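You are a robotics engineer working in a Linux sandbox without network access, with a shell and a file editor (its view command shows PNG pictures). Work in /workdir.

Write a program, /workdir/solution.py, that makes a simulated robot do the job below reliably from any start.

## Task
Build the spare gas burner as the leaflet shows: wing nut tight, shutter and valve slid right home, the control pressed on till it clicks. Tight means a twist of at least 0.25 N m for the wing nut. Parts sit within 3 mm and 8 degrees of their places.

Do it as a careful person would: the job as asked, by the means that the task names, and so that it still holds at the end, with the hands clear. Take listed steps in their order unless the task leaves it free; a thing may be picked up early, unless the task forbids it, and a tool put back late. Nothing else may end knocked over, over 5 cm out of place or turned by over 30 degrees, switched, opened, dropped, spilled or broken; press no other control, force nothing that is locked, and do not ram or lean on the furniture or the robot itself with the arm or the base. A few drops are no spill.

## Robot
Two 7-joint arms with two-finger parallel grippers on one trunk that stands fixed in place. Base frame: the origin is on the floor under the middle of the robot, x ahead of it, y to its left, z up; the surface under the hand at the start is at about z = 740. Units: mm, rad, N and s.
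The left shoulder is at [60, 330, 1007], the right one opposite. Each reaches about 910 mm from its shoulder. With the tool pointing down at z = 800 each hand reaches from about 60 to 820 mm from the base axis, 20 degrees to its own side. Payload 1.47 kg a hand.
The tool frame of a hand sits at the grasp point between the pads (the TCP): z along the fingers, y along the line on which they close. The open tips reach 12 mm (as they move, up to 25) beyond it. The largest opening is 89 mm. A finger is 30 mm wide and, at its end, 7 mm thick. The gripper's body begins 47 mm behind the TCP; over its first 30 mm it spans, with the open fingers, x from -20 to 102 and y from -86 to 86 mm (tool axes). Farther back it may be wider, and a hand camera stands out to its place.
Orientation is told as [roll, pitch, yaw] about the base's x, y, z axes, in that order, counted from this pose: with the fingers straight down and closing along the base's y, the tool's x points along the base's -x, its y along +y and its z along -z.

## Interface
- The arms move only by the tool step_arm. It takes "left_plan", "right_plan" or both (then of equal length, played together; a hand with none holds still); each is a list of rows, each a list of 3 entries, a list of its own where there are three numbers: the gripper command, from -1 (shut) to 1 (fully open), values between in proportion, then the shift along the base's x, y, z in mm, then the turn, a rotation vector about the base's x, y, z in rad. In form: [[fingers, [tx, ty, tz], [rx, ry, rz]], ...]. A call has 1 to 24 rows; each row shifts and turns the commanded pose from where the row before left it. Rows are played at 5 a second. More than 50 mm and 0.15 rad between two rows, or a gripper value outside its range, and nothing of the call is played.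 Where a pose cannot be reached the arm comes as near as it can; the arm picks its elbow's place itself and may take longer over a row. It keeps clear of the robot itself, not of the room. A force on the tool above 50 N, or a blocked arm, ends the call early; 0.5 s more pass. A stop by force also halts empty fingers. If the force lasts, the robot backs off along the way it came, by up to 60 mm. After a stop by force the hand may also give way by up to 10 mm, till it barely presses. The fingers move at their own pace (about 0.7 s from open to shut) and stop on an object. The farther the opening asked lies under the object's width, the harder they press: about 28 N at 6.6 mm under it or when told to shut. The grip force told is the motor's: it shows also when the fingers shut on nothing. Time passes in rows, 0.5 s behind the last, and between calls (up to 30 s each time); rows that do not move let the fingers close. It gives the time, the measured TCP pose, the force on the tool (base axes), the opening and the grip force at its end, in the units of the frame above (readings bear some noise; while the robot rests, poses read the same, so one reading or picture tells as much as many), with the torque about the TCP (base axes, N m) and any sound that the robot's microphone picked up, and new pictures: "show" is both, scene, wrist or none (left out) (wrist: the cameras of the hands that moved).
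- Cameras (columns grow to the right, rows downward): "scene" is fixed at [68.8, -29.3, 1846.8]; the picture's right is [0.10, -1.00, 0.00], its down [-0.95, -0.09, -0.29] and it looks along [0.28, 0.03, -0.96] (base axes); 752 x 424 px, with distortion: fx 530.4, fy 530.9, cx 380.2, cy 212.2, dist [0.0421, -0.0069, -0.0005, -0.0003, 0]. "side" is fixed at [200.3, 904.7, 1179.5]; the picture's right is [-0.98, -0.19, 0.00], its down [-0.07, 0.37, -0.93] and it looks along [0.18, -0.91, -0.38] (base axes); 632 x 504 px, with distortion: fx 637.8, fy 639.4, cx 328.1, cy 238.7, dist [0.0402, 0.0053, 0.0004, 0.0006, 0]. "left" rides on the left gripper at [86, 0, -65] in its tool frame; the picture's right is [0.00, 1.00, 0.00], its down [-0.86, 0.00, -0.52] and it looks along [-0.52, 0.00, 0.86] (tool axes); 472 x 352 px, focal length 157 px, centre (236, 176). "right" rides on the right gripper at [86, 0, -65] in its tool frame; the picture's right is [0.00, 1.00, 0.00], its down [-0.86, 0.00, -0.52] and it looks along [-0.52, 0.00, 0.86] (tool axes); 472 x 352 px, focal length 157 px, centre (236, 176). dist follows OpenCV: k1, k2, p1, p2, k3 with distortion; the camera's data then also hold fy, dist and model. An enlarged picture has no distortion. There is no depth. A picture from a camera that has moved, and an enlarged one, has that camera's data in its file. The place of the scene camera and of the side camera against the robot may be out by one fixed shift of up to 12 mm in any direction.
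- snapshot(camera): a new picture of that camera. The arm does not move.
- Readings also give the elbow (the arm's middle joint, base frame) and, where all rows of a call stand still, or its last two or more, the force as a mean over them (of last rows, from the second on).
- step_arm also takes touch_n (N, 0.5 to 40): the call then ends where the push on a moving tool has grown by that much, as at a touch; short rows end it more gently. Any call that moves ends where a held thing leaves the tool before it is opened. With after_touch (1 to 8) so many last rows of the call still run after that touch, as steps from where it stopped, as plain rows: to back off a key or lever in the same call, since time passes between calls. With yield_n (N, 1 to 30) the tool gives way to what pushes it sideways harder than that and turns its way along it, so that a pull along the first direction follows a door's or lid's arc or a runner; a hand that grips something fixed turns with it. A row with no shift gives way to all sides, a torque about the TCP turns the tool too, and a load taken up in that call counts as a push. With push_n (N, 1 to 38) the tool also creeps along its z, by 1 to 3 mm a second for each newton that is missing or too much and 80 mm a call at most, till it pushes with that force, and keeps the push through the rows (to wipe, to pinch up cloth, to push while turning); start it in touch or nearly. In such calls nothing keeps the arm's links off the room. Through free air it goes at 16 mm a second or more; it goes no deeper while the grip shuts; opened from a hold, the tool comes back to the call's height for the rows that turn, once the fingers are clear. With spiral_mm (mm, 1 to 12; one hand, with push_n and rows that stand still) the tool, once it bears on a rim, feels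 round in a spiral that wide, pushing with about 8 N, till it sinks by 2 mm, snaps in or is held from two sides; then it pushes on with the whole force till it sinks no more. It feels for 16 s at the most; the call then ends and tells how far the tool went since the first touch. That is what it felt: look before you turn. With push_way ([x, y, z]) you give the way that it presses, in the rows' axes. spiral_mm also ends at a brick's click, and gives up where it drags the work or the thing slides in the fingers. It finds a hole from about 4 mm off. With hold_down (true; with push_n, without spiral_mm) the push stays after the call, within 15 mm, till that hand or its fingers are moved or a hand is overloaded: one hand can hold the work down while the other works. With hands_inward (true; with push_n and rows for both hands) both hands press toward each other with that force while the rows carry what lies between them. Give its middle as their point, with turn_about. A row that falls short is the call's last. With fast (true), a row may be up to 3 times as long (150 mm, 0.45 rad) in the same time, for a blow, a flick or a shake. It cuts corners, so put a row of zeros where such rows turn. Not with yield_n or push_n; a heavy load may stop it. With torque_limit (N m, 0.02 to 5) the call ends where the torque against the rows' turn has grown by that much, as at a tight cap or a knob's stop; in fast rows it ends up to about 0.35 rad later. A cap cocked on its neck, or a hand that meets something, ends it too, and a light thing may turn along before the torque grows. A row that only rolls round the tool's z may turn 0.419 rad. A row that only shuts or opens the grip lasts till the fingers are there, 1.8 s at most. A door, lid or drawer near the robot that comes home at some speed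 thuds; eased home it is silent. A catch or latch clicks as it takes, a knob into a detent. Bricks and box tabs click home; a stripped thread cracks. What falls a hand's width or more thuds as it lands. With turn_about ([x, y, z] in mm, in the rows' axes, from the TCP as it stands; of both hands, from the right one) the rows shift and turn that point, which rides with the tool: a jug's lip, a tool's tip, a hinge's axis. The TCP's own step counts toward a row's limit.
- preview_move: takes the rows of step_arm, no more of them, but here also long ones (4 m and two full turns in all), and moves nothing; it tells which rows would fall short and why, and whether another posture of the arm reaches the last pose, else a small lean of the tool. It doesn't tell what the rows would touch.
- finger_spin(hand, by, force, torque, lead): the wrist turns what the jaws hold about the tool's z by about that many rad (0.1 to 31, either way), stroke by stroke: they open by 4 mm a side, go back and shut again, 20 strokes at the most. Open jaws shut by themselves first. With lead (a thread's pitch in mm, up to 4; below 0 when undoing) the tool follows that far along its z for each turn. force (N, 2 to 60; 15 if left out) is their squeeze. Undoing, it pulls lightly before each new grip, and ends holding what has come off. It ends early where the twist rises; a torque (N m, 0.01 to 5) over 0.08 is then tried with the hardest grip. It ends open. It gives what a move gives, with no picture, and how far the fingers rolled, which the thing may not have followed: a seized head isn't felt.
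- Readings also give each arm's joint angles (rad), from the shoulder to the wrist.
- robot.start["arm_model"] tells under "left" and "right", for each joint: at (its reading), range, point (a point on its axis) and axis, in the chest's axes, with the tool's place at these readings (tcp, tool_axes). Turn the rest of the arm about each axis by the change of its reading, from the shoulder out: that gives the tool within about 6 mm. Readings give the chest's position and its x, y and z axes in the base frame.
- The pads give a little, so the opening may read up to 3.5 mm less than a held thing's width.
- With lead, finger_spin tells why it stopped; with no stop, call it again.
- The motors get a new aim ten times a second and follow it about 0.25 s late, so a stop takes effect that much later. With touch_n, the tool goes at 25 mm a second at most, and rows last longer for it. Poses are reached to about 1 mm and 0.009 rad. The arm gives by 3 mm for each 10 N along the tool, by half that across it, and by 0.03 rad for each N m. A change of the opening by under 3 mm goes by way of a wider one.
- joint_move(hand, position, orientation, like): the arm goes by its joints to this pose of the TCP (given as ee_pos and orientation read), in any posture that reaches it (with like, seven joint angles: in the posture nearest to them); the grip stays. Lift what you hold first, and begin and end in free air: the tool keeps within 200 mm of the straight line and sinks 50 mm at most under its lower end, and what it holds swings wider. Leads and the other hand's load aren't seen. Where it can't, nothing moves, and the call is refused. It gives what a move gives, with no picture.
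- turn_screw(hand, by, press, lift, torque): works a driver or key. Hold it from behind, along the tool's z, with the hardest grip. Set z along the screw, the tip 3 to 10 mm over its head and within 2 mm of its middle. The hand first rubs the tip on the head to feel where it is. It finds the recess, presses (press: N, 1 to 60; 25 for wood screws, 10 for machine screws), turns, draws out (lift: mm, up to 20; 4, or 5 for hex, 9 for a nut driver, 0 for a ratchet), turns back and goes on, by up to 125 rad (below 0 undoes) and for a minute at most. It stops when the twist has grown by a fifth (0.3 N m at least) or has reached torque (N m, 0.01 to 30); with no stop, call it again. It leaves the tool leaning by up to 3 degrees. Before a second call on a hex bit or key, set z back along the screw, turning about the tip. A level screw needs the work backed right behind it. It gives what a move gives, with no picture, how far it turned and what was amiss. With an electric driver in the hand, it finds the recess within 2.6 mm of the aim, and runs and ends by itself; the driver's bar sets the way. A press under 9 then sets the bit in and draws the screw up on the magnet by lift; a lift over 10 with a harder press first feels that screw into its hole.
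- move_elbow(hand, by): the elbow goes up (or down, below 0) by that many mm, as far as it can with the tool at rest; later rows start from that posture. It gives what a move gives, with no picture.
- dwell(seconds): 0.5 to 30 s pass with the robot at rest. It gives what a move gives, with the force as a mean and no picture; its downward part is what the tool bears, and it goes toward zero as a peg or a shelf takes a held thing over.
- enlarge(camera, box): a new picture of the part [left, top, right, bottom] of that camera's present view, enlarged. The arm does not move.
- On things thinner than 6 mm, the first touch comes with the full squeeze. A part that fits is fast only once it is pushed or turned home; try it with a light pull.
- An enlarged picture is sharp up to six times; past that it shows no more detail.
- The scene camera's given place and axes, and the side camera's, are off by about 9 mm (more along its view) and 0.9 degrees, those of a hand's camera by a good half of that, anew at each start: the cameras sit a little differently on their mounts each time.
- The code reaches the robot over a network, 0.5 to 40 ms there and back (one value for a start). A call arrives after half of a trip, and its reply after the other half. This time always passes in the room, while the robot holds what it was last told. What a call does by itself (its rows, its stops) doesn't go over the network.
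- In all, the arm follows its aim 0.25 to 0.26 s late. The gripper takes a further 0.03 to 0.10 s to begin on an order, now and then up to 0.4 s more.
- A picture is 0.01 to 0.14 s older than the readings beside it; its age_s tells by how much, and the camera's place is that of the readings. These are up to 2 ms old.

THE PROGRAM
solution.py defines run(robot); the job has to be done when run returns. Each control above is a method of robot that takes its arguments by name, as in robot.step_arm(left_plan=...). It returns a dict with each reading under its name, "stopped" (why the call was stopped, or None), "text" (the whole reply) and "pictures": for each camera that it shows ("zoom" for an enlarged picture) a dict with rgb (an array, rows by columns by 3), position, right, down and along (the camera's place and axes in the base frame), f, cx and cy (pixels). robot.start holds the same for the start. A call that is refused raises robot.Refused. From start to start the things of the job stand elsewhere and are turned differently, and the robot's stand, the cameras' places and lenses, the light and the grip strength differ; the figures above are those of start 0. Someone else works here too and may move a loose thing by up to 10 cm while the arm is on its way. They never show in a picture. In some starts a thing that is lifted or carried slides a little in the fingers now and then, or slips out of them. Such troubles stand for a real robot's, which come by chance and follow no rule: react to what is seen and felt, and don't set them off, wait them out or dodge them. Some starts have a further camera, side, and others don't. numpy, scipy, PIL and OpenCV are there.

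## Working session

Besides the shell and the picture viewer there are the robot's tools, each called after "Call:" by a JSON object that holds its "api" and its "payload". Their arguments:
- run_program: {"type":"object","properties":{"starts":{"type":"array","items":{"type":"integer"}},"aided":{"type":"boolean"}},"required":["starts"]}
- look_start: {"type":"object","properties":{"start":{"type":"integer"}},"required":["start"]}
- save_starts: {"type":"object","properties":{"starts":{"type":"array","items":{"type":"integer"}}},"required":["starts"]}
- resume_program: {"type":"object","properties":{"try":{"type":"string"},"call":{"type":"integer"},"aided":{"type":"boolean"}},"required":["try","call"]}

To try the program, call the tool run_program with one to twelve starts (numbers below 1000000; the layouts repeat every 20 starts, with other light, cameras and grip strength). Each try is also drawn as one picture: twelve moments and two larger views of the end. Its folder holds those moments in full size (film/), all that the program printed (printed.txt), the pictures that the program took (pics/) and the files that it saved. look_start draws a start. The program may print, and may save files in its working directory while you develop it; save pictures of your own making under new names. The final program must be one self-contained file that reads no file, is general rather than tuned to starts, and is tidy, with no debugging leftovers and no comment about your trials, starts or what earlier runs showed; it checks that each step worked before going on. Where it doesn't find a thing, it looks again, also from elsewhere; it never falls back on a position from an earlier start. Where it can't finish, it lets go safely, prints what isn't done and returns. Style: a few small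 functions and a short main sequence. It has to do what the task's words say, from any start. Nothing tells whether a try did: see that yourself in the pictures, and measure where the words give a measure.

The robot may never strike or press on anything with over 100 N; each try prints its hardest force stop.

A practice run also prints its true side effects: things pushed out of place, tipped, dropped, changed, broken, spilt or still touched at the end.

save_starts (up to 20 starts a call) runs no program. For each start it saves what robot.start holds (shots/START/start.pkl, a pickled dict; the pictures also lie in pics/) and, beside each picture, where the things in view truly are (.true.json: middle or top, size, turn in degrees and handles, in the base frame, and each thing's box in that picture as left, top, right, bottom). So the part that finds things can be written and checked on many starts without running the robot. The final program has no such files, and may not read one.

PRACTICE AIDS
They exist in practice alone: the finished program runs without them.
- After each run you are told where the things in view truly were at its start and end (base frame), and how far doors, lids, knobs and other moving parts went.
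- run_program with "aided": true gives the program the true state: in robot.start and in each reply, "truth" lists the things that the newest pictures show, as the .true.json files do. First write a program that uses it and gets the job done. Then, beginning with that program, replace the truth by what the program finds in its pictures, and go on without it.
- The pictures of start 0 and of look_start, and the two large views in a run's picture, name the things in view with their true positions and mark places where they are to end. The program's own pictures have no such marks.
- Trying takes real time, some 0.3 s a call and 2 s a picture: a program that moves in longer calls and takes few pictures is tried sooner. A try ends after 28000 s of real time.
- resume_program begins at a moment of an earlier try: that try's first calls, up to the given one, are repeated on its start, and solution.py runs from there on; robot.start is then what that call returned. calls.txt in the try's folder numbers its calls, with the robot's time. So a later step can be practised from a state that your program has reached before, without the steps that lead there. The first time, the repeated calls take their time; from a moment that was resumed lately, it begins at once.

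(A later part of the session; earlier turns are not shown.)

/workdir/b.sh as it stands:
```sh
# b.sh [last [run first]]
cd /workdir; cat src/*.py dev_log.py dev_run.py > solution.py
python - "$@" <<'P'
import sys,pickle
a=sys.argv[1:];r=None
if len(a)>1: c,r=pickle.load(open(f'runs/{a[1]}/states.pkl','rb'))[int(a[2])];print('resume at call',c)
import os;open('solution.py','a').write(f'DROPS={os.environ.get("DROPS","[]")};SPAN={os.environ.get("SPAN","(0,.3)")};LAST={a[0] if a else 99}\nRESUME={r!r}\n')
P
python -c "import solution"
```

```bash
cd /workdir && sh b.sh && tail -3 solution.py && cat n.sh ed.py
```

```text
    else: _print(*a)
DROPS=[];SPAN=(0,.3);LAST=99
RESUME=None
# n.sh run from to
grep -v "      err\|stop: stopped in row.*\(as much as was asked\|amount asked\)\|fit stand\|unsettled" runs/$1/notes.txt | awk "/$2/{f=1} f; /$3/{if(f)exit}" | cut -d' ' -f1,3- | sed 's/  */ /g' | cut -c1-${4:-130}
def sub(f,a,b):
    f='/workdir/'+f;s=open(f).read();assert s.count(a)==1,(f,a,s.count(a));open(f,'w').write(s.replace(a,b))
def between(f,a,z,b):
    f='/workdir/'+f;s=open(f).read();i=s.index(a);j=s.index(z,i) if z else len(s);open(f,'w').write(s[:i]+b+s[j:])
```

Call:
{"api": "run_program", "payload": {"starts": [101,104,108,119,111,112,114,115], "aided": true}}

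```text
start 101: the program ran to its end; ended at 854 s after 672 calls; force stops 0; side effects: none; picture: runs/019_start101/film.png
truly, at the start (base frame, mm): burner stand middle [623.0, -32.0, 798.0], turned -87.0 degrees; drip pan middle [492.0, -460.0, 747.0], turned -73.0 degrees; burner casting middle [425.0, 7.0, 760.0], turned -90.0 degrees; flame ring middle [606.0, -239.0, 749.0], turned 0.0 degrees; burner cap middle [647.0, -459.0, 747.0], turned -143.0 degrees; wind shield middle [739.0, 269.0, 770.0], turned -35.0 degrees; gas valve middle [468.0, -219.0, 769.0], turned 60.0 degrees; air shutter middle [454.0, -139.0, 761.0], turned 6.0 degrees; pot support middle [469.0, 315.0, 793.0], turned -166.0 degrees; pot support middle [480.0, 272.0, 793.0], turned -166.0 degrees; pot support middle [491.0, 230.0, 793.0], turned -166.0 degrees; pot support middle [502.0, 187.0, 793.0], turned -166.0 degrees; wing nut middle [672.0, -362.0, 749.0], turned -158.0 degrees; gas control middle [412.0, -295.0, 749.0], turned -65.0 degrees; support holder middle [477.0, 249.0, 760.0], turned -76.0 degrees; shutter rest middle [454.0, -139.0, 745.0], turned -84.0 degrees
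truly, at the end (base frame, mm): burner stand middle [623.0, -32.0, 798.0], turned -87.0 degrees; drip pan middle [621.0, 18.0, 787.0], turned -81.0 degrees; burner casting middle [623.0, -29.0, 803.0], turned -87.0 degrees; flame ring middle [620.0, 20.0, 824.0], turned 22.0 degrees; burner cap middle [620.0, 19.0, 840.0], turned -109.0 degrees; wind shield middle [620.0, 19.0, 810.0], turned -87.0 degrees; gas valve middle [629.0, -131.0, 809.0], turned -87.0 degrees; air shutter middle [627.0, -104.0, 808.0], turned -175.0 degrees; pot support middle [563.0, -44.0, 827.0], turned -132.0 degrees; pot support middle [557.0, 75.0, 827.0], turned 138.0 degrees; pot support middle [677.0, 81.0, 827.0], turned 48.0 degrees; pot support middle [683.0, -38.0, 827.0], turned -42.0 degrees; wing nut middle [620.0, 18.0, 856.0], turned -134.0 degrees; gas control middle [629.0, -132.0, 836.0], turned 14.0 degrees; support holder middle [476.0, 249.0, 760.0], turned -76.0 degrees
calls 672 real 1048 cpu 74

start 104: the program ran to its end; ended at 992 s after 780 calls; force stops 0; side effects: none; picture: runs/019_start104/film.png
truly, at the start (base frame, mm): burner stand middle [551.0, 66.0, 798.0], turned -98.0 degrees; drip pan middle [419.0, -384.0, 747.0], turned 2.0 degrees; burner casting middle [330.0, 120.0, 760.0], turned -91.0 degrees; flame ring middle [598.0, -170.0, 749.0], turned -91.0 degrees; burner cap middle [573.0, -332.0, 747.0], turned 10.0 degrees; wind shield middle [556.0, 373.0, 770.0], turned 38.0 degrees; gas valve middle [405.0, -146.0, 769.0], turned -121.0 degrees; air shutter middle [344.0, -24.0, 761.0], turned -38.0 degrees; pot support middle [335.0, 395.0, 793.0], turned -175.0 degrees; pot support middle [339.0, 352.0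, 793.0], turned -175.0 degrees; pot support middle [343.0, 308.0, 793.0], turned -175.0 degrees; pot support middle [346.0, 264.0, 793.0], turned -175.0 degrees; wing nut middle [393.0, -225.0, 749.0], turned 17.0 degrees; gas control middle [339.0, -139.0, 749.0], turned -74.0 degrees; shutter rest middle [344.0, -24.0, 745.0], turned -128.0 degrees; support holder middle [332.0, 329.0, 760.0], turned -85.0 degrees
truly, at the end (base frame, mm): burner stand middle [555.0, 67.0, 798.0], turned -97.0 degrees; drip pan middle [560.0, 118.0, 787.0], turned 102.0 degrees; burner casting middle [555.0, 70.0, 803.0], turned -97.0 degrees; flame ring middle [560.0, 119.0, 824.0], turned -23.0 degrees; burner cap middle [561.0, 118.0, 840.0], turned 51.0 degrees; wind shield middle [561.0, 118.0, 810.0], turned -96.0 degrees; gas valve middle [542.0, -31.0, 809.0], turned -97.0 degrees; air shutter middle [546.0, -5.0, 808.0], turned -96.0 degrees; pot support middle [494.0, 65.0, 827.0], turned -142.0 degrees; pot support middle [508.0, 184.0, 827.0], turned 128.0 degrees; pot support middle [627.0, 170.0, 827.0], turned 38.0 degrees; pot support middle [613.0, 51.0, 827.0], turned -52.0 degrees; wing nut middle [561.0, 118.0, 856.0], turned -148.0 degrees; gas control middle [542.0, -32.0, 836.0], turned -22.0 degrees; support holder middle [331.0, 329.0, 760.0], turned -86.0 degrees
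control: it slipped out of the fingers
pot support 2: it slipped out of the fingers
calls 780 real 1230 cpu 90

start 108: the program ran to its end; ended at 970 s after 776 calls; force stops 0; side effects: none; picture: runs/019_start108/film.png
truly, at the start (base frame, mm): burner stand middle [537.0, 40.0, 798.0], turned -90.0 degrees; drip pan middle [389.0, -273.0, 747.0], turned -92.0 degrees; burner casting middle [361.0, 116.0, 760.0], turned 74.0 degrees; flame ring middle [646.0, -278.0, 749.0], turned 177.0 degrees; burner cap middle [525.0, -293.0, 747.0], turned 114.0 degrees; wind shield middle [574.0, 311.0, 770.0], turned -116.0 degrees; gas valve middle [370.0, -155.0, 769.0], turned 33.0 degrees; air shutter middle [388.0, -25.0, 761.0], turned -17.0 degrees; pot support middle [417.0, 471.0, 793.0], turned 153.0 degrees; pot support middle [398.0, 432.0, 793.0], turned 153.0 degrees; pot support middle [378.0, 392.0, 793.0], turned 153.0 degrees; pot support middle [358.0, 353.0, 793.0], turned 153.0 degrees; wing nut middle [510.0, -149.0, 749.0], turned -56.0 degrees; gas control middle [290.0, -255.0, 749.0], turned -16.0 degrees; shutter rest middle [388.0, -25.0, 745.0], turned -107.0 degrees; support holder middle [380.0, 416.0, 760.0], turned -117.0 degrees
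truly, at the end (base frame, mm): burner stand middle [537.0, 40.0, 798.0], turned -90.0 degrees; drip pan middle [538.0, 90.0, 787.0], turned 1.0 degrees; burner casting middle [537.0, 43.0, 803.0], turned -90.0 degrees; flame ring middle [537.0, 92.0, 824.0], turned -149.0 degrees; burner cap middle [537.0, 91.0, 840.0], turned 151.0 degrees; wind shield middle [537.0, 90.0, 810.0], turned -90.0 degrees; gas valve middle [538.0, -59.0, 809.0], turned -90.0 degrees; air shutter middle [537.0, -32.0, 808.0], turned -89.0 degrees; pot support middle [477.0, 31.0, 827.0], turned -135.0 degrees; pot support middle [477.0, 151.0, 827.0], turned 135.0 degrees; pot support middle [597.0, 151.0, 827.0], turned 45.0 degrees; pot support middle [597.0, 31.0, 827.0], turned -45.0 degrees; wing nut middle [537.0, 91.0, 856.0], turned -144.0 degrees; gas control middle [538.0, -59.0, 836.0], turned 46.0 degrees; support holder middle [379.0, 416.0, 760.0], turned -117.0 degrees
wind shield: the fingers did not close on it as they should
calls 776 real 1214 cpu 91

start 119: the program ran to its end; ended at 954 s after 728 calls; force stops 0; side effects: none; picture: runs/019_start119/film.png
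truly, at the start (base frame, mm): burner stand middle [627.0, 32.0, 798.0], turned -86.0 degrees; drip pan middle [435.0, -357.0, 747.0], turned 180.0 degrees; burner casting middle [438.0, 128.0, 760.0], turned -85.0 degrees; flame ring middle [721.0, -207.0, 749.0], turned 88.0 degrees; burner cap middle [515.0, -204.0, 747.0], turned -13.0 degrees; wind shield middle [732.0, 363.0, 770.0], turned -7.0 degrees; gas valve middle [455.0, -82.0, 769.0], turned 14.0 degrees; air shutter middle [464.0, -2.0, 761.0], turned -6.0 degrees; pot support middle [450.0, 453.0, 793.0], turned -155.0 degrees; pot support middle [469.0, 413.0, 793.0], turned -155.0 degrees; pot support middle [488.0, 374.0, 793.0], turned -155.0 degrees; pot support middle [507.0, 334.0, 793.0], turned -155.0 degrees; wing nut middle [584.0, -333.0, 749.0], turned -70.0 degrees; gas control middle [425.0, -168.0, 749.0], turned -10.0 degrees; shutter rest middle [464.0, -2.0, 745.0], turned -96.0 degrees; support holder middle [471.0, 390.0, 760.0], turned -65.0 degrees
truly, at the end (base frame, mm): burner stand middle [627.0, 32.0, 798.0], turned -86.0 degrees; drip pan middle [624.0, 83.0, 787.0], turned 175.0 degrees; burner casting middle [627.0, 34.0, 803.0], turned -86.0 degrees; flame ring middle [623.0, 83.0, 824.0], turned 148.0 degrees; burner cap middle [624.0, 82.0, 840.0], turned 10.0 degrees; wind shield middle [624.0, 83.0, 810.0], turned -86.0 degrees; gas valve middle [634.0, -67.0, 809.0], turned -86.0 degrees; air shutter middle [632.0, -41.0, 808.0], turned -85.0 degrees; pot support middle [568.0, 18.0, 827.0], turned -131.0 degrees; pot support middle [559.0, 138.0, 827.0], turned 139.0 degrees; pot support middle [680.0, 146.0, 827.0], turned 49.0 degrees; pot support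 middle [688.0, 27.0, 827.0], turned -41.0 degrees; wing nut middle [624.0, 82.0, 856.0], turned 50.0 degrees; gas control middle [634.0, -68.0, 836.0], turned 50.0 degrees; support holder middle [469.0, 390.0, 760.0], turned -65.0 degrees
pot support 2: it does not seem to sit right
pot support 3: it slipped out of the fingers
calls 728 real 1117 cpu 83

start 111: the program ran to its end; ended at 1359 s after 1293 calls; force stops 0; side effects: none; picture: runs/019_start111/film.png
truly, at the start (base frame, mm): burner stand middle [486.0, -14.0, 798.0], turned -97.0 degrees; drip pan middle [463.0, -408.0, 747.0], turned -119.0 degrees; burner casting middle [307.0, 128.0, 760.0], turned -86.0 degrees; flame ring middle [574.0, -256.0, 749.0], turned -79.0 degrees; burner cap middle [606.0, -443.0, 747.0], turned 89.0 degrees; wind shield middle [579.0, 358.0, 770.0], turned 93.0 degrees; gas valve middle [267.0, -149.0, 769.0], turned 114.0 degrees; air shutter middle [301.0, -70.0, 761.0], turned -4.0 degrees; pot support middle [368.0, 422.0, 793.0], turned -163.0 degrees; pot support middle [381.0, 380.0, 793.0], turned -163.0 degrees; pot support middle [394.0, 338.0, 793.0], turned -163.0 degrees; pot support middle [407.0, 295.0, 793.0], turned -163.0 degrees; wing nut middle [480.0, -266.0, 749.0], turned 98.0 degrees; gas control middle [328.0, -252.0, 749.0], turned -25.0 degrees; shutter rest middle [301.0, -70.0, 745.0], turned -94.0 degrees; leaflet middle [739.0, -31.0, 873.0], turned -88.0 degrees
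truly, at the end (base frame, mm): burner stand middle [487.0, -15.0, 798.0], turned -97.0 degrees; drip pan middle [494.0, 35.0, 787.0], turned -25.0 degrees; burner casting middle [487.0, -12.0, 803.0], turned -97.0 degrees; flame ring middle [493.0, 36.0, 824.0], turned -4.0 degrees; burner cap middle [493.0, 35.0, 840.0], turned 157.0 degrees; wind shield middle [493.0, 34.0, 810.0], turned -97.0 degrees; gas valve middle [258.0, -138.0, 768.0], turned 122.0 degrees; air shutter middle [479.0, -87.0, 808.0], turned -96.0 degrees; pot support middle [368.0, 422.0, 793.0], turned -163.0 degrees; pot support middle [381.0, 380.0, 793.0], turned -163.0 degrees; pot support middle [394.0, 338.0, 793.0], turned -163.0 degrees; pot support middle [407.0, 295.0, 793.0], turned -163.0 degrees; wing nut middle [493.0, 35.0, 856.0], turned 46.0 degrees; gas control middle [328.0, -252.0, 749.0], turned -25.0 degrees; support holder middle [379.0, 356.0, 760.0], turned -73.0 degrees
drip pan: it slipped out of the fingers
valve: it does not go in
valve: it does not go in
FAILED the valve is not to be seen
calls 1293 real 1696 cpu 144

start 112: the program ran to its end; ended at 1148 s after 879 calls; force stops 0; side effects: none; picture: runs/019_start112/film.png
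truly, at the start (base frame, mm): burner stand middle [508.0, -53.0, 798.0], turned -85.0 degrees; drip pan middle [336.0, -483.0, 747.0], turned -94.0 degrees; burner casting middle [317.0, -26.0, 760.0], turned -84.0 degrees; flame ring middle [476.0, -308.0, 749.0], turned -124.0 degrees; burner cap middle [550.0, -529.0, 747.0], turned -147.0 degrees; wind shield middle [490.0, 280.0, 770.0], turned 69.0 degrees; gas valve middle [333.0, -282.0, 769.0], turned -86.0 degrees; air shutter middle [325.0, -163.0, 761.0], turned -12.0 degrees; pot support middle [332.0, 246.0, 793.0], turned 171.0 degrees; pot support middle [325.0, 202.0, 793.0], turned 171.0 degrees; pot support middle [318.0, 159.0, 793.0], turned 171.0 degrees; pot support middle [311.0, 115.0, 793.0], turned 171.0 degrees; wing nut middle [394.0, -329.0, 749.0], turned 85.0 degrees; gas control middle [289.0, -361.0, 749.0], turned -63.0 degrees; support holder middle [313.0, 182.0, 760.0], turned -99.0 degrees; shutter rest middle [325.0, -163.0, 745.0], turned -102.0 degrees
truly, at the end (base frame, mm): burner stand middle [508.0, -53.0, 798.0], turned -85.0 degrees; drip pan middle [503.0, -2.0, 787.0], turned 29.0 degrees; burner casting middle [507.0, -50.0, 803.0], turned -85.0 degrees; flame ring middle [503.0, -1.0, 824.0], turned -85.0 degrees; burner cap middle [503.0, -1.0, 840.0], turned -114.0 degrees; wind shield middle [503.0, -1.0, 810.0], turned -85.0 degrees; gas valve middle [515.0, -152.0, 809.0], turned -85.0 degrees; air shutter middle [513.0, -125.0, 808.0], turned -174.0 degrees; pot support middle [449.0, -67.0, 827.0], turned -130.0 degrees; pot support middle [439.0, 53.0, 827.0], turned 140.0 degrees; pot support middle [559.0, 62.0, 827.0], turned 50.0 degrees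; pot support middle [568.0, -57.0, 827.0], turned -40.0 degrees; wing nut middle [503.0, -2.0, 856.0], turned 59.0 degrees; gas control middle [515.0, -152.0, 836.0], turned 20.0 degrees
drip pan: the fingers did not close on it as they should
valve: stopped in row 1 (right hand): the force on the tool changed by as much as was asked; the commanded pose now lies on the row's line, as far along as the tool got
pot support 2: it does not seem to sit right
pot support 3: it does not seem to sit right
pot support 4: it slipped out of the fingers
pot support 4: it does not seem to sit right
calls 879 real 1244 cpu 103

start 114: the program ran to its end; ended at 1629 s after 1254 calls; force stops 0; side effects: none; picture: runs/019_start114/film.png
truly, at the start (base frame, mm): burner stand middle [502.0, 40.0, 798.0], turned -88.0 degrees; drip pan middle [291.0, -339.0, 747.0], turned -93.0 degrees; burner casting middle [320.0, 120.0, 760.0], turned -72.0 degrees; flame ring middle [489.0, -207.0, 749.0], turned 174.0 degrees; burner cap middle [465.0, -409.0, 747.0], turned 111.0 degrees; wind shield middle [476.0, 324.0, 770.0], turned 178.0 degrees; gas valve middle [381.0, -217.0, 769.0], turned 139.0 degrees; air shutter middle [303.0, -108.0, 761.0], turned 7.0 degrees; pot support middle [343.0, 427.0, 793.0], turned 180.0 degrees; pot support middle [343.0, 383.0, 793.0], turned 180.0 degrees; pot support middle [343.0, 339.0, 793.0], turned 180.0 degrees; pot support middle [343.0, 295.0, 793.0], turned 180.0 degrees; wing nut middle [419.0, -300.0, 749.0], turned 110.0 degrees; gas control middle [364.0, -123.0, 749.0], turned -72.0 degrees; shutter rest middle [303.0, -108.0, 745.0], turned -83.0 degrees; support holder middle [334.0, 361.0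, 760.0], turned -90.0 degrees
truly, at the end (base frame, mm): burner stand middle [502.0, 40.0, 798.0], turned -88.0 degrees; drip pan middle [291.0, -339.0, 747.0], turned -93.0 degrees; burner casting middle [502.0, 42.0, 802.0], turned -88.0 degrees; flame ring middle [501.0, 91.0, 822.0], turned 180.0 degrees; burner cap middle [500.0, 91.0, 837.0], turned -171.0 degrees; wind shield middle [499.0, 91.0, 810.0], turned -88.0 degrees; gas valve middle [506.0, -59.0, 809.0], turned -88.0 degrees; air shutter middle [506.0, -33.0, 809.0], turned -129.0 degrees; pot support middle [443.0, 28.0, 827.0], turned -133.0 degrees; pot support middle [438.0, 148.0, 827.0], turned 137.0 degrees; pot support middle [557.0, 153.0, 827.0], turned 47.0 degrees; pot support middle [563.0, 33.0, 827.0], turned -43.0 degrees; wing nut middle [500.0, 90.0, 853.0], turned -84.0 degrees; gas control middle [506.0, -60.0, 836.0], turned -117.0 degrees; support holder middle [332.0, 361.0, 760.0], turned -90.0 degrees
drip pan: the left arm did not get where it was sent
drip pan: the left arm did not get where it was sent
drip pan: the left arm did not get where it was sent
drip pan: the left arm did not get where it was sent
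drip pan: the left arm did not get where it was sent
drip pan: the left arm did not get where it was sent
drip pan: the left arm did not get where it was sent
drip pan: the left arm did not get where it was sent
drip pan: the left arm did not get where it was sent
FAILED the drip pan could not be put in
casting: it slipped out of the fingers
casting: it slipped out of the fingers
pot support 1: it does not seem to sit right
pot support 4: it does not seem to sit right
calls 1254 real 1479 cpu 136

start 115: the program ran to its end; ended at 2024 s after 1754 calls; force stops 0; side effects: none; picture: runs/019_start115/film.png
truly, at the start (base frame, mm): burner stand middle [545.0, -69.0, 798.0], turned -91.0 degrees; drip pan middle [373.0, -443.0, 747.0], turned -157.0 degrees; burner casting middle [338.0, 28.0, 760.0], turned -94.0 degrees; flame ring middle [597.0, -283.0, 749.0], turned -112.0 degrees; burner cap middle [552.0, -511.0, 747.0], turned -149.0 degrees; wind shield middle [588.0, 215.0, 770.0], turned 170.0 degrees; gas valve middle [401.0, -184.0, 769.0], turned -90.0 degrees; air shutter middle [399.0, -107.0, 761.0], turned 24.0 degrees; pot support middle [356.0, 295.0, 793.0], turned 171.0 degrees; pot support middle [349.0, 252.0, 793.0], turned 171.0 degrees; pot support middle [342.0, 209.0, 793.0], turned 171.0 degrees; pot support middle [335.0, 165.0, 793.0], turned 171.0 degrees; wing nut middle [483.0, -311.0, 749.0], turned -78.0 degrees; gas control middle [359.0, -262.0, 749.0], turned -34.0 degrees; support holder middle [337.0, 232.0, 760.0], turned -99.0 degrees; shutter rest middle [399.0, -107.0, 745.0], turned -66.0 degrees
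truly, at the end (base frame, mm): burner stand middle [543.0, -67.0, 798.0], turned -92.0 degrees; drip pan middle [546.0, -16.0, 787.0], turned -131.0 degrees; burner casting middle [543.0, -64.0, 803.0], turned -92.0 degrees; flame ring middle [545.0, -15.0, 824.0], turned -54.0 degrees; burner cap middle [545.0, -15.0, 840.0], turned -91.0 degrees; wind shield middle [545.0, -17.0, 810.0], turned -92.0 degrees; gas valve middle [577.0, -347.0, 752.0], turned -1.0 degrees; air shutter middle [540.0, -140.0, 808.0], turned 178.0 degrees; pot support middle [356.0, 295.0, 793.0], turned 171.0 degrees; pot support middle [349.0, 252.0, 793.0], turned 171.0 degrees; pot support middle [342.0, 209.0, 793.0], turned 171.0 degrees; pot support middle [335.0, 165.0, 793.0], turned 171.0 degrees; wing nut middle [545.0, -16.0, 856.0], turned 57.0 degrees; gas control middle [359.0, -262.0, 749.0], turned -34.0 degrees; support holder middle [337.0, 232.0, 760.0], turned -99.0 degrees
drip pan: the fingers did not close on it as they should
valve: stopped in row 2 (right hand): the force on the tool changed by as much as was asked; the commanded pose now lies on the row's line, as far along as the tool got
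valve: it does not go in
valve: it does not go in
valve: it does not go in
valve: it does not go in
valve: it slipped out of the fingers
valve: stopped in row 3 (right hand): the force on the tool changed by as much as was asked; the commanded pose now lies on the row's line, as far along as the tool got
FAILED the valve could not be put in
calls 1754 real 3260 cpu 164
```

```bash
cd /workdir; grep -h "swing" runs/019_start114/notes.txt | head -12 | cut -c1-200; echo; grep "plan\|SHORT\|SETBACK" runs/019_start114/notes.txt | head -8 | cut -c1-200; echo; sh n.sh 019_start111 "plan valve" "SETBACK" 150 | head -90
```

```text
3 2.7 swing left [1.066, -0.461, -0.398, 2.066, -0.173, 1.504, -2.423] [-0.637, -0.363, -0.03, 2.25, -0.01, 1.257, -1.902] -0.67 -1.91
4 5.7 swing right [1.417, -0.499, -0.852, 2.142, -0.377, 1.36, -2.429] [-0.637, -0.361, -0.03, 2.25, -0.012, 1.258, -1.899] -0.67 -1.91
32 26.5 swing left [-0.506, -0.368, -0.14, 2.248, -0.054, 1.26, -1.857] [-0.63, -0.365, -0.033, 2.251, -0.014, 1.255, -1.894] -0.67 -1.91
59 54.0 swing right [0.166, 0.789, 0.84, 1.215, -0.565, 1.372, -2.119] [0.59, 0.639, 0.127, 1.23, -0.079, 1.279, -2.365] 0.67 -2.41
76 79.5 swing right [0.869, -1.07, -0.988, 2.168, -0.827, 1.703, -1.147] [-0.641, -0.365, -0.026, 2.253, -0.01, 1.255, -1.902] -0.67 -1.91
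78 81.1 swing right [-0.637, -0.367, -0.028, 2.248, -0.012, 1.26, -1.902] [-0.637, -0.365, -0.028, 2.251, -0.012, 1.255, -1.902] -0.67 -1.91
98 139.8 swing left [0.787, 0.651, 0.763, 1.497, -0.703, 1.122, -0.225] [0.787, 0.651, 0.763, 1.497, -0.703, 1.122, -0.225] 1.38 -0.67
103 150.5 swing left [-0.115, -0.415, -0.469, 2.25, -0.195, 1.272, -1.73] [-0.639, -0.368, -0.028, 2.255, -0.01, 1.253, -1.897] -0.67 -1.91
118 170.7 swing right [-1.262, -1.457, 0.836, 2.752, 0.836, 1.723, 1.225] [-0.099, -0.895, 0.019, 2.843, 0.016, 1.197, 2.11] -0.08 2.12
124 182.6 swing right [0.719, -0.883, -0.986, 2.19, -0.698, 1.552, -1.272] [-0.635, -0.367, -0.03, 2.253, -0.01, 1.255, -1.899] -0.67 -1.91
126 184.2 swing right [-0.634, -0.365, -0.031, 2.248, -0.012, 1.257, -1.901] [-0.634, -0.367, -0.031, 2.253, -0.012, 1.255, -1.899] -0.67 -1.91
130 192.3 swing left [-0.955, -0.71, 2.044, 1.667, 0.583, 0.984, -1.175] [-0.955, -0.71, 2.044, 1.667, 0.583, 0.984, -1.175] 1.37 -0.76

94 102.2 plan drip pan left 1 0.09 0.31 0.00 stand
98 139.8 SHORT [-12.1 -17.0 -0.8 | -0.3 -0.6 -9.2] 552.62 2.47 [0.787, 0.651, 0.763, 1.497, -0.703, 1.122, -0.225]
98 139.8 SETBACK drip pan the left arm did not get where it was sent
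120 171.6 plan drip pan left 1 0.08 0.31 0.00 stand
130 192.3 SHORT [-5.7 -34.1 -0.3 | -0.4 -0.5 -2.4] 546.00 2.38 [-0.955, -0.71, 2.044, 1.667, 0.583, 0.984, -1.175]
130 192.3 SETBACK drip pan the left arm did not get where it was sent
210 269.7 plan drip pan left 1 0.08 0.31 0.00 stand
218 286.4 SHORT [-14.4 -103.9 1.3 | -0.9 -1.4 -6.6] 541.94 2.32 [-0.77, -0.55, 1.899, 1.96, 0.52, 0.88, -1.208]

473 plan valve right 0 0.29 0.82 0.00 stand
477 swing left [-0.304, -0.387, -0.314, 2.25, -0.122, 1.265, -1.799] [-0.639, -0.363, -0.028, 2.25, -0.01, 1.257, -1.902] -0.67 -1.91
480 swing right [-0.506, -1.292, 0.983, 2.669, 0.93, 1.569, 1.038] [0.691, -0.648, 0.03, 2.763, 0.024, 1.026, 1.862] 0.72 1.88
482 fit valve [83] 0.83 [266.2 -147.5 740.0] moved [0.9 0.9 0.0 | -0.0 -0.0 0.3]
493 grip 24.00 [-0.1 0.1 -0.1] [0.661, -0.225, 0.073, 2.944, 0.04, 0.415, 1.85] 1.88
497 carried 24.00 [0.0 -0.1 -2.0] [0.773, 0.152, -0.332, 2.265, 0.07, 0.738, -1.063] -1.01
498 fit valve [84] 0.74 [471.2 -135.7 801.7] moved [0.3 -0.4 -0.2 | 0.4 -0.6 0.1]
502 after [-1.0 -1.9 -0.3 | -0.0 -0.1 -0.1] [0.0 0.1 -2.0] True
503 fit valve [86] 0.78 [471.5 -131.8 780.5] moved [-1.2 0.1 0.2 | -0.3 1.4 -2.1]
510 after [2.3 13.6 0.5 | 0.5 -0.2 0.6] [-1.1 0.5 -1.7] True
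511 fit valve [87] 0.74 [471.8 -126.2 780.6] moved [-0.4 -0.6 -0.3 | -0.2 0.8 0.1]
513 after [1.1 2.3 0.9 | 0.1 -0.2 0.4] [0.1 -0.4 -2.9] True
514 fit valve [88] 0.76 [473.9 -116.7 779.2] moved [0.5 -2.4 -1.3 | 0.2 -0.8 1.0]
521 after [0.1 4.3 0.4 | 0.6 -0.7 0.4] [-1.9 -0.2 -1.8] True
522 fit valve [89] 0.82 [474.7 -116.8 780.5] moved [0.4 -0.5 -0.5 | -0.6 -0.3 0.0]
529 after [0.9 4.7 0.9 | 0.8 0.2 0.5] [0.5 0.6 -2.7] True
530 fit valve [90] 0.79 [473.3 -116.5 780.6] moved [-0.2 0.2 0.1 | -0.3 0.3 0.6]
537 after [0.6 4.7 -0.7 | 0.3 -0.4 0.0] [-1.2 -1.3 -5.7] True
538 fit valve [91] 0.87 [474.0 -117.9 781.0] moved [0.1 -1.2 -1.1 | -2.7 -0.2 0.0]
545 after [0.3 5.1 1.2 | 1.1 -0.6 0.3] [-2.7 -0.7 -6.2] True
546 fit valve [92] 0.84 [474.7 -116.4 780.5] moved [0.5 0.6 0.3 | 0.1 -0.5 -0.7]
553 after [2.5 4.4 -0.2 | 0.2 -0.4 0.3] [0.0 0.0 -4.3] True
554 fit valve [93] 0.86 [471.5 -117.8 780.3] moved [-0.4 -1.4 -1.3 | -2.5 0.4 -0.2]
561 after [-2.5 6.6 -0.6 | 0.4 0.0 0.8] [3.0 1.2 -4.7] True
562 fit valve [94] 0.89 [477.0 -118.9 781.0] moved [0.0 -0.3 -1.0 | -4.1 0.9 -0.1]
567 after [1.3 4.3 1.7 | 0.4 -0.4 0.3] [1.8 -0.8 -2.8] True
568 fit valve [95] 0.85 [473.0 -114.6 780.9] moved [-0.2 1.7 1.2 | -0.5 0.1 0.6]
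575 after [1.7 3.1 -1.5 | -0.1 -0.4 0.3] [-0.5 0.3 -3.5] True
576 fit valve [96] 0.88 [472.8 -117.3 780.8] moved [-0.0 -2.2 -2.1 | -3.2 0.1 0.0]
583 after [-1.9 3.8 2.1 | 0.8 -0.3 0.2] [-0.4 0.1 -1.0] True
584 fit valve [97] 0.90 [476.2 -116.4 779.1] moved [-0.2 -0.7 -0.3 | -0.7 0.5 0.1]
591 after [3.1 4.4 1.6 | 1.0 -0.8 0.6] [0.6 -1.0 -3.5] True
592 fit valve [98] 0.91 [472.0 -117.5 779.4] moved [0.6 -1.1 -0.4 | -1.5 -1.1 -0.2]
599 after [-3.3 6.6 -1.3 | 0.3 0.1 0.2] [0.8 0.2 -4.6] True
600 fit valve [99] 0.87 [477.0 -121.9 780.1] moved [-0.8 -3.3 -2.6 | -8.0 1.6 0.9]
607 after [-0.7 5.7 2.7 | 0.8 -0.0 0.2] [3.9 -0.3 -6.6] True
608 fit valve [100] 0.85 [475.4 -118.6 778.0] moved [0.2 -0.9 -0.7 | -3.0 -0.2 -0.3]
615 after [0.4 5.6 2.8 | 0.3 -0.1 0.1] [-0.7 -2.5 -1.7] True
616 fit valve [101] 0.82 [473.4 -117.9 778.0] moved [-0.6 -0.3 -0.6 | -3.4 0.9 0.4]
622 after [-0.9 6.7 -0.6 | -0.1 -0.7 -0.1] [-3.5 -0.5 -4.1] True
623 fit valve [102] 0.74 [474.6 -119.2 779.8] moved [-0.8 -0.5 -2.2 | -6.4 2.0 0.7]
624 TROUBLE it does not go in
628 carried 24.00 [-0.2 -1.2 -2.0] [-0.019, -0.44, 0.887, 2.908, 0.627, 0.606, 1.44] 1.87
629 fit valve [103] 0.50 [265.8 -145.2 767.9] moved [0.3 1.8 8.3 | 8.6 0.0 -4.1]
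630 fit valve [104] 0.47 [266.0 -145.8 768.7] moved [0.2 -0.6 0.8 | 0.5 0.2 -0.0]
638 after [0.7 0.3 -25.2 | 0.2 -0.2 -0.2] [0.3 0.0 -1.5] True
639 fit valve [105] 0.48 [265.5 -147.9 765.2] moved [-0.0 -0.1 -0.0 | -0.1 0.0 0.2]
640 fit valve [106] 0.48 [267.2 -151.0 767.6] moved [1.7 -3.1 2.3 | -9.0 -4.5 -0.4]
643 after [-0.2 -0.8 -26.9 | 0.1 0.1 0.1] [0.3 0.6 0.0] True
644 fit valve [107] 0.49 [264.5 -143.1 765.0] moved [-1.9 3.7 -1.9 | 8.9 4.2 0.7]
645 fit valve [108] 0.48 [264.5 -143.0 764.9] moved [-0.1 0.1 -0.0 | 0.1 0.0 0.0]
648 after [-1.2 -0.0 -25.3 | -0.3 -0.1 0.2] [-1.0 -0.8 -1.8] True
649 fit valve [109] 0.50 [267.7 -147.8 765.8] moved [0.3 -0.4 0.6 | 0.1 0.0 -0.5]
650 fit valve [110] 0.47 [267.8 -147.9 765.9] moved [0.1 -0.0 0.1 | 0.1 -0.0 -0.2]
653 after [0.8 0.9 -25.8 | 0.2 0.1 0.1] [-0.6 0.2 -1.0] True
654 fit valve [111] 0.49 [265.2 -148.3 765.4] moved [-0.2 0.2 -0.4 | -0.1 0.1 0.2]
655 fit valve [112] 0.48 [266.9 -151.4 767.7] moved [1.7 -3.2 2.3 | -9.0 -4.5 -0.2]
660 after [0.2 -0.9 -26.9 | 0.2 -0.1 0.1] [0.7 0.7 -0.2] True
661 fit valve [113] 0.49 [264.1 -143.1 765.1] moved [-1.9 3.5 -1.8 | 8.8 4.2 0.7]
662 fit valve [114] 0.48 [263.9 -142.8 764.8] moved [-0.2 0.3 -0.2 | 0.1 0.1 0.2]
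669 after [-1.5 1.3 -24.8 | -0.2 0.0 -0.3] [-1.0 0.3 -1.2] True
670 fit valve [115] 0.48 [268.1 -149.2 765.4] moved [0.4 -0.4 0.7 | 0.2 -0.1 -0.7]
671 fit valve [116] 0.48 [269.6 -152.2 767.5] moved [1.5 -2.9 2.0 | -8.9 -4.3 -0.3]
674 after [1.3 -0.2 -27.1 | 0.2 0.0 -0.2] [1.1 -0.5 0.6] True
675 fit valve [117] 0.48 [263.0 -143.9 765.3] moved [-1.9 3.4 -1.8 | 8.7 4.2 0.7]
676 fit valve [118] 0.45 [262.9 -143.8 765.2] moved [-0.1 0.1 -0.1 | 0.0 0.0 0.1]
679 after [-1.7 -1.3 -24.8 | -0.3 -0.2 0.1] [-0.2 -0.1 0.1] True
680 fit valve [119] 0.49 [268.2 -146.5 765.3] moved [0.3 -0.3 0.5 | 0.2 -0.0 -0.6]
681 fit valve [120] 0.47 [268.3 -146.6 765.5] moved [0.0 -0.1 0.1 | 0.1 0.1 -0.1]
683 after [0.6 2.1 -25.8 | -0.2 -0.2 0.3] [0.1 0.0 -2.6] True
684 fit valve [121] 0.50 [265.4 -149.5 765.3] moved [-0.3 0.2 -0.4 | -0.2 0.2 0.4]
685 fit valve [122] 0.50 [265.4 -149.5 765.3] moved [0.0 0.0 -0.1 | -0.1 -0.1 0.1]
690 after [0.8 -2.1 -25.4 | 0.1 -0.3 -0.1] [0.6 0.3 -1.5] True
691 fit valve [123] 0.49 [265.4 -145.4 765.3] moved [-0.0 0.1 -0.1 | 0.0 -0.1 -0.0]
692 fit valve [124] 0.49 [265.4 -145.4 765.4] moved [0.0 -0.1 0.1 | 0.0 0.0 -0.0]
699 after [-2.3 -1.3 -25.0 | 0.2 -0.2 -0.1] [0.9 0.2 -0.6] True
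700 fit valve [125] 0.47 [268.8 -146.5 765.4] moved [0.3 -0.2 0.4 | 0.2 -0.2 -0.4]
701 fit valve [126] 0.48 [268.7 -146.5 765.4] moved [-0.1 0.0 -0.0 | -0.0 0.1 0.1]
704 after [2.4 0.7 -25.4 | -0.1 -0.1 0.1] [0.3 -0.5 -0.2] True
705 fit valve [127] 0.50 [263.6 -148.1 764.9] moved [-0.2 0.2 -0.5 | -0.2 0.1 0.3]
706 fit valve [128] 0.49 [263.5 -147.9 764.7] moved [-0.1 0.1 -0.2 | -0.1 -0.1 0.1]
710 after [-1.1 -2.9 -24.8 | 0.3 -0.2 -0.2] [-1.0 0.2 -1.5] True
711 fit valve [129] 0.49 [267.7 -144.9 765.4] moved [0.3 -0.2 0.6 | 0.3 -0.2 -0.4]
712 fit valve [130] 0.47 [267.8 -145.0 765.6] moved [0.1 -0.1 0.2 | 0.1 0.1 -0.1]
715 after [0.3 1.7 -25.6 | -0.2 -0.0 0.2] [-0.6 0.2 1.3] True
716 fit valve [131] 0.49 [265.7 -149.1 765.2] moved [-0.3 0.2 -0.4 | -0.2 0.3 0.4]
717 fit valve [132] 0.47 [265.8 -149.0 765.2] moved [0.1 0.1 0.0 | 0.2 -0.1 -0.2]
719 after [1.6 -2.3 -25.1 | -0.1 -0.2 0.0] [-2.0 0.6 0.5] True
720 fit valve [133] 0.50 [264.5 -145.2 764.9] moved [-0.2 0.1 -0.2 | -0.1 0.1 0.3]
721 fit valve [134] 0.50 [264.5 -145.1 764.9] moved [-0.0 0.0 -0.0 | 0.0 0.0 0.0]
```

```bash
cd /workdir && awk '$1>=497 && $1<=540' runs/019_start111/notes.txt | cut -c1-170; for s in 101 104 108 119 112 114; do echo == $s; sh n.sh 019_start$s "plan valve" "seated valve" 150 | grep "after\|leant\|seated"; done
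```

```text
497 655.7 carried 24.00 [0.0 -0.1 -2.0] [0.773, 0.152, -0.332, 2.265, 0.07, 0.738, -1.063] -1.01
498 655.7   fit valve [84] 0.74 [471.2 -135.7 801.7] moved [0.3 -0.4 -0.2 | 0.4 -0.6 0.1]
499 655.7   fit stand [85] 0.80 [493.2 37.1 740.0] moved [0.8 0.1 -0.0 | 0.0 -0.0 -0.3]
501 658.3       err 2 [-0.1 -0.2 -0.4 | 0.0 -0.1 -0.0]
501 658.3       err 0 [-0.1 -0.2 0.0 | 0.0 -0.1 -0.0]
502 660.1    stop: stopped in row 6 (right hand): the force on the tool changed by as much as was asked; the commanded pose now l
502 660.1 after [-1.0 -1.9 -0.3 | -0.0 -0.1 -0.1] [0.0 0.1 -2.0] True
503 660.1   fit valve [86] 0.78 [471.5 -131.8 780.5] moved [-1.2 0.1 0.2 | -0.3 1.4 -2.1]
509 664.8       unsettled [0.5 -0.3 0.7 | 0.2 0.2 -0.1]
510 666.5    stop: stopped in row 6 (right hand): the force on the tool changed by as much as was asked; the commanded pose now l
510 666.5 after [2.3 13.6 0.5 | 0.5 -0.2 0.6] [-1.1 0.5 -1.7] True
511 666.5   fit valve [87] 0.74 [471.8 -126.2 780.6] moved [-0.4 -0.6 -0.3 | -0.2 0.8 0.1]
512 667.5       err 1 [0.4 -0.2 -0.3 | -0.0 -0.1 0.0]
513 669.7    stop: stopped in row 8 (right hand): the force on the tool changed by as much as was asked; the commanded pose now l
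513 669.7 after [1.1 2.3 0.9 | 0.1 -0.2 0.4] [0.1 -0.4 -2.9] True
514 669.7   fit valve [88] 0.76 [473.9 -116.7 779.2] moved [0.5 -2.4 -1.3 | 0.2 -0.8 1.0]
520 674.5       unsettled [0.9 1.2 0.5 | 0.0 -0.4 -0.3]
521 676.2    stop: stopped in row 5 (right hand): the force on the tool changed by as much as was asked; the commanded pose now l
521 676.2 after [0.1 4.3 0.4 | 0.6 -0.7 0.4] [-1.9 -0.2 -1.8] True
522 676.2   fit valve [89] 0.82 [474.7 -116.8 780.5] moved [0.4 -0.5 -0.5 | -0.6 -0.3 0.0]
528 681.0       unsettled [-0.3 0.4 0.6 | 0.4 0.4 0.3]
529 682.5    stop: stopped in row 4 (right hand): the force on the tool changed by as much as was asked; the commanded pose now l
529 682.5 after [0.9 4.7 0.9 | 0.8 0.2 0.5] [0.5 0.6 -2.7] True
530 682.5   fit valve [90] 0.79 [473.3 -116.5 780.6] moved [-0.2 0.2 0.1 | -0.3 0.3 0.6]
536 687.2       unsettled [0.6 0.8 0.4 | 0.3 -0.1 -0.2]
537 688.7    stop: stopped in row 5 (right hand): the force on the tool changed by as much as was asked; the commanded pose now l
537 688.7 after [0.6 4.7 -0.7 | 0.3 -0.4 0.0] [-1.2 -1.3 -5.7] True
538 688.7   fit valve [91] 0.87 [474.0 -117.9 781.0] moved [0.1 -1.2 -1.1 | -2.7 -0.2 0.0]
== 101
445 after [-0.6 0.5 -0.1 | -0.1 0.2 0.2] [0.0 0.2 -0.8] True
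453 after [-0.2 -0.4 -0.4 | 0.3 0.0 0.4] [-1.5 -3.9 -2.2] False
455 leant [-1.5 -3.9 -2.2]
460 seated valve [0.8 0.5 0.7] 1.17
== 104
466 after [-0.0 -1.1 0.0 | -0.2 0.1 0.3] [-1.3 -1.0 5.9] False
474 after [0.8 1.7 1.0 | 0.4 -0.6 0.2] [0.1 -1.8 0.6] True
482 after [1.3 4.9 -0.2 | 0.5 -0.3 0.4] [-0.1 -2.8 -6.5] True
490 after [-0.7 5.4 0.9 | 0.4 -0.8 0.1] [-0.3 0.1 -4.9] True
498 after [2.6 5.5 1.8 | 0.6 -0.8 0.1] [0.6 -0.2 -3.6] True
506 after [-5.1 6.0 -0.5 | 0.4 -0.1 0.3] [0.4 0.9 -5.8] True
514 after [-6.1 2.7 1.8 | 0.4 0.1 0.1] [1.3 -1.3 -3.9] True
516 leant [-0.9 -4.4 -1.9]
521 seated valve [0.7 -0.2 0.4] 1.23
== 108
538 after [-0.7 -0.0 -0.0 | 0.3 0.4 0.5] [0.3 -0.6 0.2] True
542 after [0.3 -0.4 -0.7 | 0.2 -0.1 0.2] [0.6 -1.1 -3.5] True
544 leant [1.2 -3.6 -3.9]
549 seated valve [0.8 -0.4 0.8] 0.67
== 119
458 after [-0.9 -0.3 -0.2 | 0.3 -0.2 0.2] [-0.4 -0.3 0.3] True
464 after [-0.5 -0.7 -0.3 | 0.1 -0.1 0.2] [-1.5 -5.7 -1.6] False
465 leant [-1.5 -5.7 -1.6]
470 seated valve [0.8 0.4 0.9] 0.66
== 112
521 after [-0.0 0.3 -7.2 | 0.1 -0.2 -0.4] [-0.4 -0.9 -1.3] True
527 after [0.0 -1.2 -0.3 | 0.0 -0.1 0.1] [-0.1 0.2 -1.5] True
531 after [0.5 1.2 0.5 | 0.2 -0.2 -0.0] [-0.6 -2.5 -2.6] True
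533 leant [-0.8 -3.8 -0.6]
538 seated valve [0.4 0.7 0.9] 0.52
== 114
1024 after [-0.8 0.7 -0.3 | -0.3 -0.1 -0.2] [-0.5 -0.4 0.6] True
1032 after [-0.6 1.4 0.9 | 0.3 -0.3 0.3] [1.2 -6.7 -1.2] False
1033 leant [1.2 -6.7 -1.2]
1038 seated valve [0.8 -0.0 0.6] 1.37
```

```bash
cd /workdir && sh n.sh 019_start115 "plan valve" "TROUBLE" 150 | head -50; grep "seated" runs/019_start115/notes.txt runs/019_start111/notes.txt; cat sv.py
```

```text
503 plan valve right 0 0.03 0.88 0.00 stand
507 fit valve [82] 0.85 [401.2 -185.8 740.0] moved [0.3 -0.0 -0.0 | -0.0 -0.0 0.2]
517 grip 23.80 [-0.4 0.5 -0.5] [-0.482, 0.103, 0.853, 2.609, -0.166, 0.468, -1.049] -1.17
521 carried 23.80 [0.7 -0.2 -1.0] [-0.473, 0.384, 0.801, 2.075, -0.374, 0.826, -1.002] -1.27
522 fit valve [83] 0.75 [541.8 -188.5 802.5] moved [0.1 -0.2 -0.2 | 0.0 -0.1 0.2]
527 after [0.4 -0.3 -0.1 | -0.1 0.2 -0.4] [-0.3 -0.1 -0.9] True
528 fit valve [85] 0.75 [541.7 -188.8 780.4] moved [0.3 0.9 0.3 | 0.5 -0.2 0.5]
531 after [-0.1 0.6 0.3 | 0.5 0.0 0.1] [0.8 -1.5 -1.4] True
532 fit valve [86] 0.89 [542.4 -173.4 778.3] moved [-0.0 -4.8 -2.7 | -0.8 -0.3 -0.6]
539 after [0.4 7.5 -1.4 | 1.0 0.1 0.4] [0.1 0.2 -2.7] True
540 fit valve [87] 0.85 [540.2 -175.8 781.8] moved [-1.7 -0.3 -0.9 | -5.5 1.8 0.7]
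547 after [-3.8 3.8 0.4 | 0.1 0.0 0.6] [2.2 0.9 -4.5] True
548 fit valve [88] 0.84 [546.8 -171.8 780.2] moved [0.7 0.0 -0.7 | -2.2 -0.0 0.4]
555 after [-1.9 3.6 1.5 | 0.7 0.2 0.4] [0.3 -1.9 -3.9] True
556 fit valve [89] 0.85 [544.7 -172.0 779.4] moved [0.5 -0.4 -0.4 | -0.5 -0.9 -0.4]
563 after [-1.0 3.8 1.6 | 0.4 -0.3 0.2] [-0.3 0.0 -3.2] True
564 fit valve [90] 0.85 [543.6 -172.5 779.8] moved [0.4 -0.7 0.1 | -2.1 -0.6 -1.1]
569 after [-0.9 4.4 0.7 | 0.5 -0.1 0.3] [-0.3 0.3 -3.8] True
570 fit valve [91] 0.91 [541.9 -173.2 779.9] moved [-1.3 -0.9 -0.7 | -2.8 1.2 1.2]
577 after [0.5 4.3 1.7 | 0.4 -0.0 0.3] [3.8 0.4 -7.2] True
578 fit valve [92] 0.88 [542.6 -173.7 778.1] moved [0.9 -1.5 -1.4 | -1.8 -0.9 -0.6]
585 after [0.8 7.5 0.2 | 0.6 -1.0 -0.2] [-2.4 -0.2 -4.4] True
586 fit valve [93] 0.83 [540.5 -176.1 780.6] moved [-1.0 -0.6 -0.5 | -5.8 1.4 0.8]
593 after [0.0 3.7 1.9 | 0.2 -0.5 0.2] [-0.3 0.2 -5.8] True
594 fit valve [94] 0.83 [542.7 -173.6 776.6] moved [0.5 -1.9 -2.7 | -3.1 -0.2 -0.4]
601 after [-0.5 5.2 3.5 | 0.0 -0.2 -0.2] [-0.3 -1.5 -3.1] True
602 fit valve [95] 0.79 [543.2 -172.6 777.0] moved [0.5 0.6 -0.8 | -2.5 -0.8 -1.1]
609 after [-1.2 5.5 -0.7 | 0.5 -0.5 -0.3] [-2.0 -2.1 -8.0] True
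610 fit valve [96] 0.84 [543.6 -176.1 778.6] moved [0.1 -2.6 -3.4 | -8.6 -0.2 0.9]
617 after [2.1 4.4 2.2 | 0.7 0.3 0.1] [1.1 -1.9 -3.5] True
618 fit valve [97] 0.93 [539.4 -175.1 777.9] moved [-0.7 -2.7 -1.2 | -7.4 0.9 -0.3]
625 after [0.8 4.5 -0.4 | 0.5 -0.7 0.3] [0.5 1.0 -1.9] True
626 fit valve [98] 0.71 [541.0 -172.4 777.1] moved [-0.5 0.1 -4.6 | -4.5 1.0 0.3]
631 after [-3.1 0.5 -0.5 | -0.1 -0.1 0.1] [-0.5 -0.3 -3.8] True
632 fit valve [99] 0.66 [546.8 -164.1 782.8] moved [1.4 4.3 1.0 | 3.9 -1.1 -0.9]
633 fit valve [100] 0.83 [545.1 -180.1 784.1] moved [-1.7 -15.9 1.3 | -22.1 1.9 2.3]
640 after [1.5 14.5 -3.1 | -0.2 -0.5 -0.2] [-0.5 -1.5 -0.3] True
641 fit valve [101] 0.81 [541.0 -183.7 787.3] moved [0.2 -1.3 3.0 | -0.1 0.2 -0.7]
644 after [-2.3 0.6 1.0 | 0.6 -0.1 0.1] [0.9 0.3 -5.6] True
645 fit valve [102] 0.80 [544.1 -171.7 775.3] moved [-0.4 -3.1 -5.0 | -7.0 0.5 0.5]
646 TROUBLE it does not go in
runs/019_start115/notes.txt:162 228.0 seated drip pan [0.6 0.4 0.3] 0.13
runs/019_start115/notes.txt:162 228.0 seated drip pan [0.6 0.4 0.3] 0.13
runs/019_start115/notes.txt:201 275.2 seated casting [0.9 -0.4 -0.2] 0.37
runs/019_start115/notes.txt:201 275.2 seated casting [0.9 -0.4 -0.2] 0.37
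runs/019_start115/notes.txt:248 325.1 seated flame ring [-0.4 -0.4 0.0] 0.27
runs/019_start115/notes.txt:248 325.1 seated flame ring [-0.4 -0.4 0.0] 0.27
runs/019_start115/notes.txt:279 363.9 seated cap [0.1 -1.0 0.1] 0.98
runs/019_start115/notes.txt:279 363.9 seated cap [0.1 -1.0 0.1] 0.98
runs/019_start115/notes.txt:428 540.9 seated wing nut [0.4 -0.3 -0.4] 0.17
runs/019_start115/notes.txt:428 540.9 seated wing nut [0.4 -0.3 -0.4] 0.17
runs/019_start115/notes.txt:466 589.6 seated wind shield [0.7 0.4 -0.2] 0.06
runs/019_start115/notes.txt:466 589.6 seated wind shield [0.7 0.4 -0.2] 0.06
runs/019_start115/notes.txt:503 638.9 seated shutter [-0.1 -0.1 -0.4] 0.79
runs/019_start115/notes.txt:503 638.9 seated shutter [-0.1 -0.1 -0.4] 0.79
runs/019_start111/notes.txt:164 235.0 seated drip pan [0.1 0.7 0.6] 0.15
runs/019_start111/notes.txt:164 235.0 seated drip pan [0.1 0.7 0.6] 0.15
runs/019_start111/notes.txt:203 279.3 seated casting [0.5 0.4 0.1] 0.15
runs/019_start111/notes.txt:203 279.3 seated casting [0.5 0.4 0.1] 0.15
runs/019_start111/notes.txt:245 326.0 seated flame ring [-1.4 0.3 0.5] 0.25
runs/019_start111/notes.txt:245 326.0 seated flame ring [-1.4 0.3 0.5] 0.25
runs/019_start111/notes.txt:277 366.1 seated cap [0.9 -0.0 0.6] 0.33
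runs/019_start111/notes.txt:277 366.1 seated cap [0.9 -0.0 0.6] 0.33
runs/019_start111/notes.txt:410 527.9 seated wing nut [-0.1 0.4 0.5] 0.88
runs/019_start111/notes.txt:410 527.9 seated wing nut [-0.1 0.4 0.5] 0.88
runs/019_start111/notes.txt:444 576.2 seated wind shield [0.9 1.1 0.2] 0.27
runs/019_start111/notes.txt:444 576.2 seated wind shield [0.9 1.1 0.2] 0.27
runs/019_start111/notes.txt:473 614.2 seated shutter [-0.8 0.3 -0.6] 1.76
runs/019_start111/notes.txt:473 614.2 seated shutter [-0.8 0.3 -0.6] 1.76
# usage: sv.py run cols scale view...
from off import *
d='runs/'+sys.argv[1];cols=int(sys.argv[2]);sc=float(sys.argv[3]);ids=[int(a) for a in sys.argv[4:]]
V,_=load(d,[abs(i) for i in ids]);N=pickle.load(open(d+'/notes.pkl','rb'));ims=[]
for i in ids:
    v=V[abs(i)];th={n[0]:n[1] for n in N if i in n[3]}
    im=draw(v,[(kind(k).shape,p) for k,p in th.items()]);cv2.putText(im,str(i),(5,20),0,.6,(255,0,0),2);ims.append(im)
mont('/tmp/m.png',cols,ims,False,sc)
```

```bash
cd /workdir && python sv.py 019_start115 2 0.9 83 85 86 88 && echo ok
```

```text
ok
```

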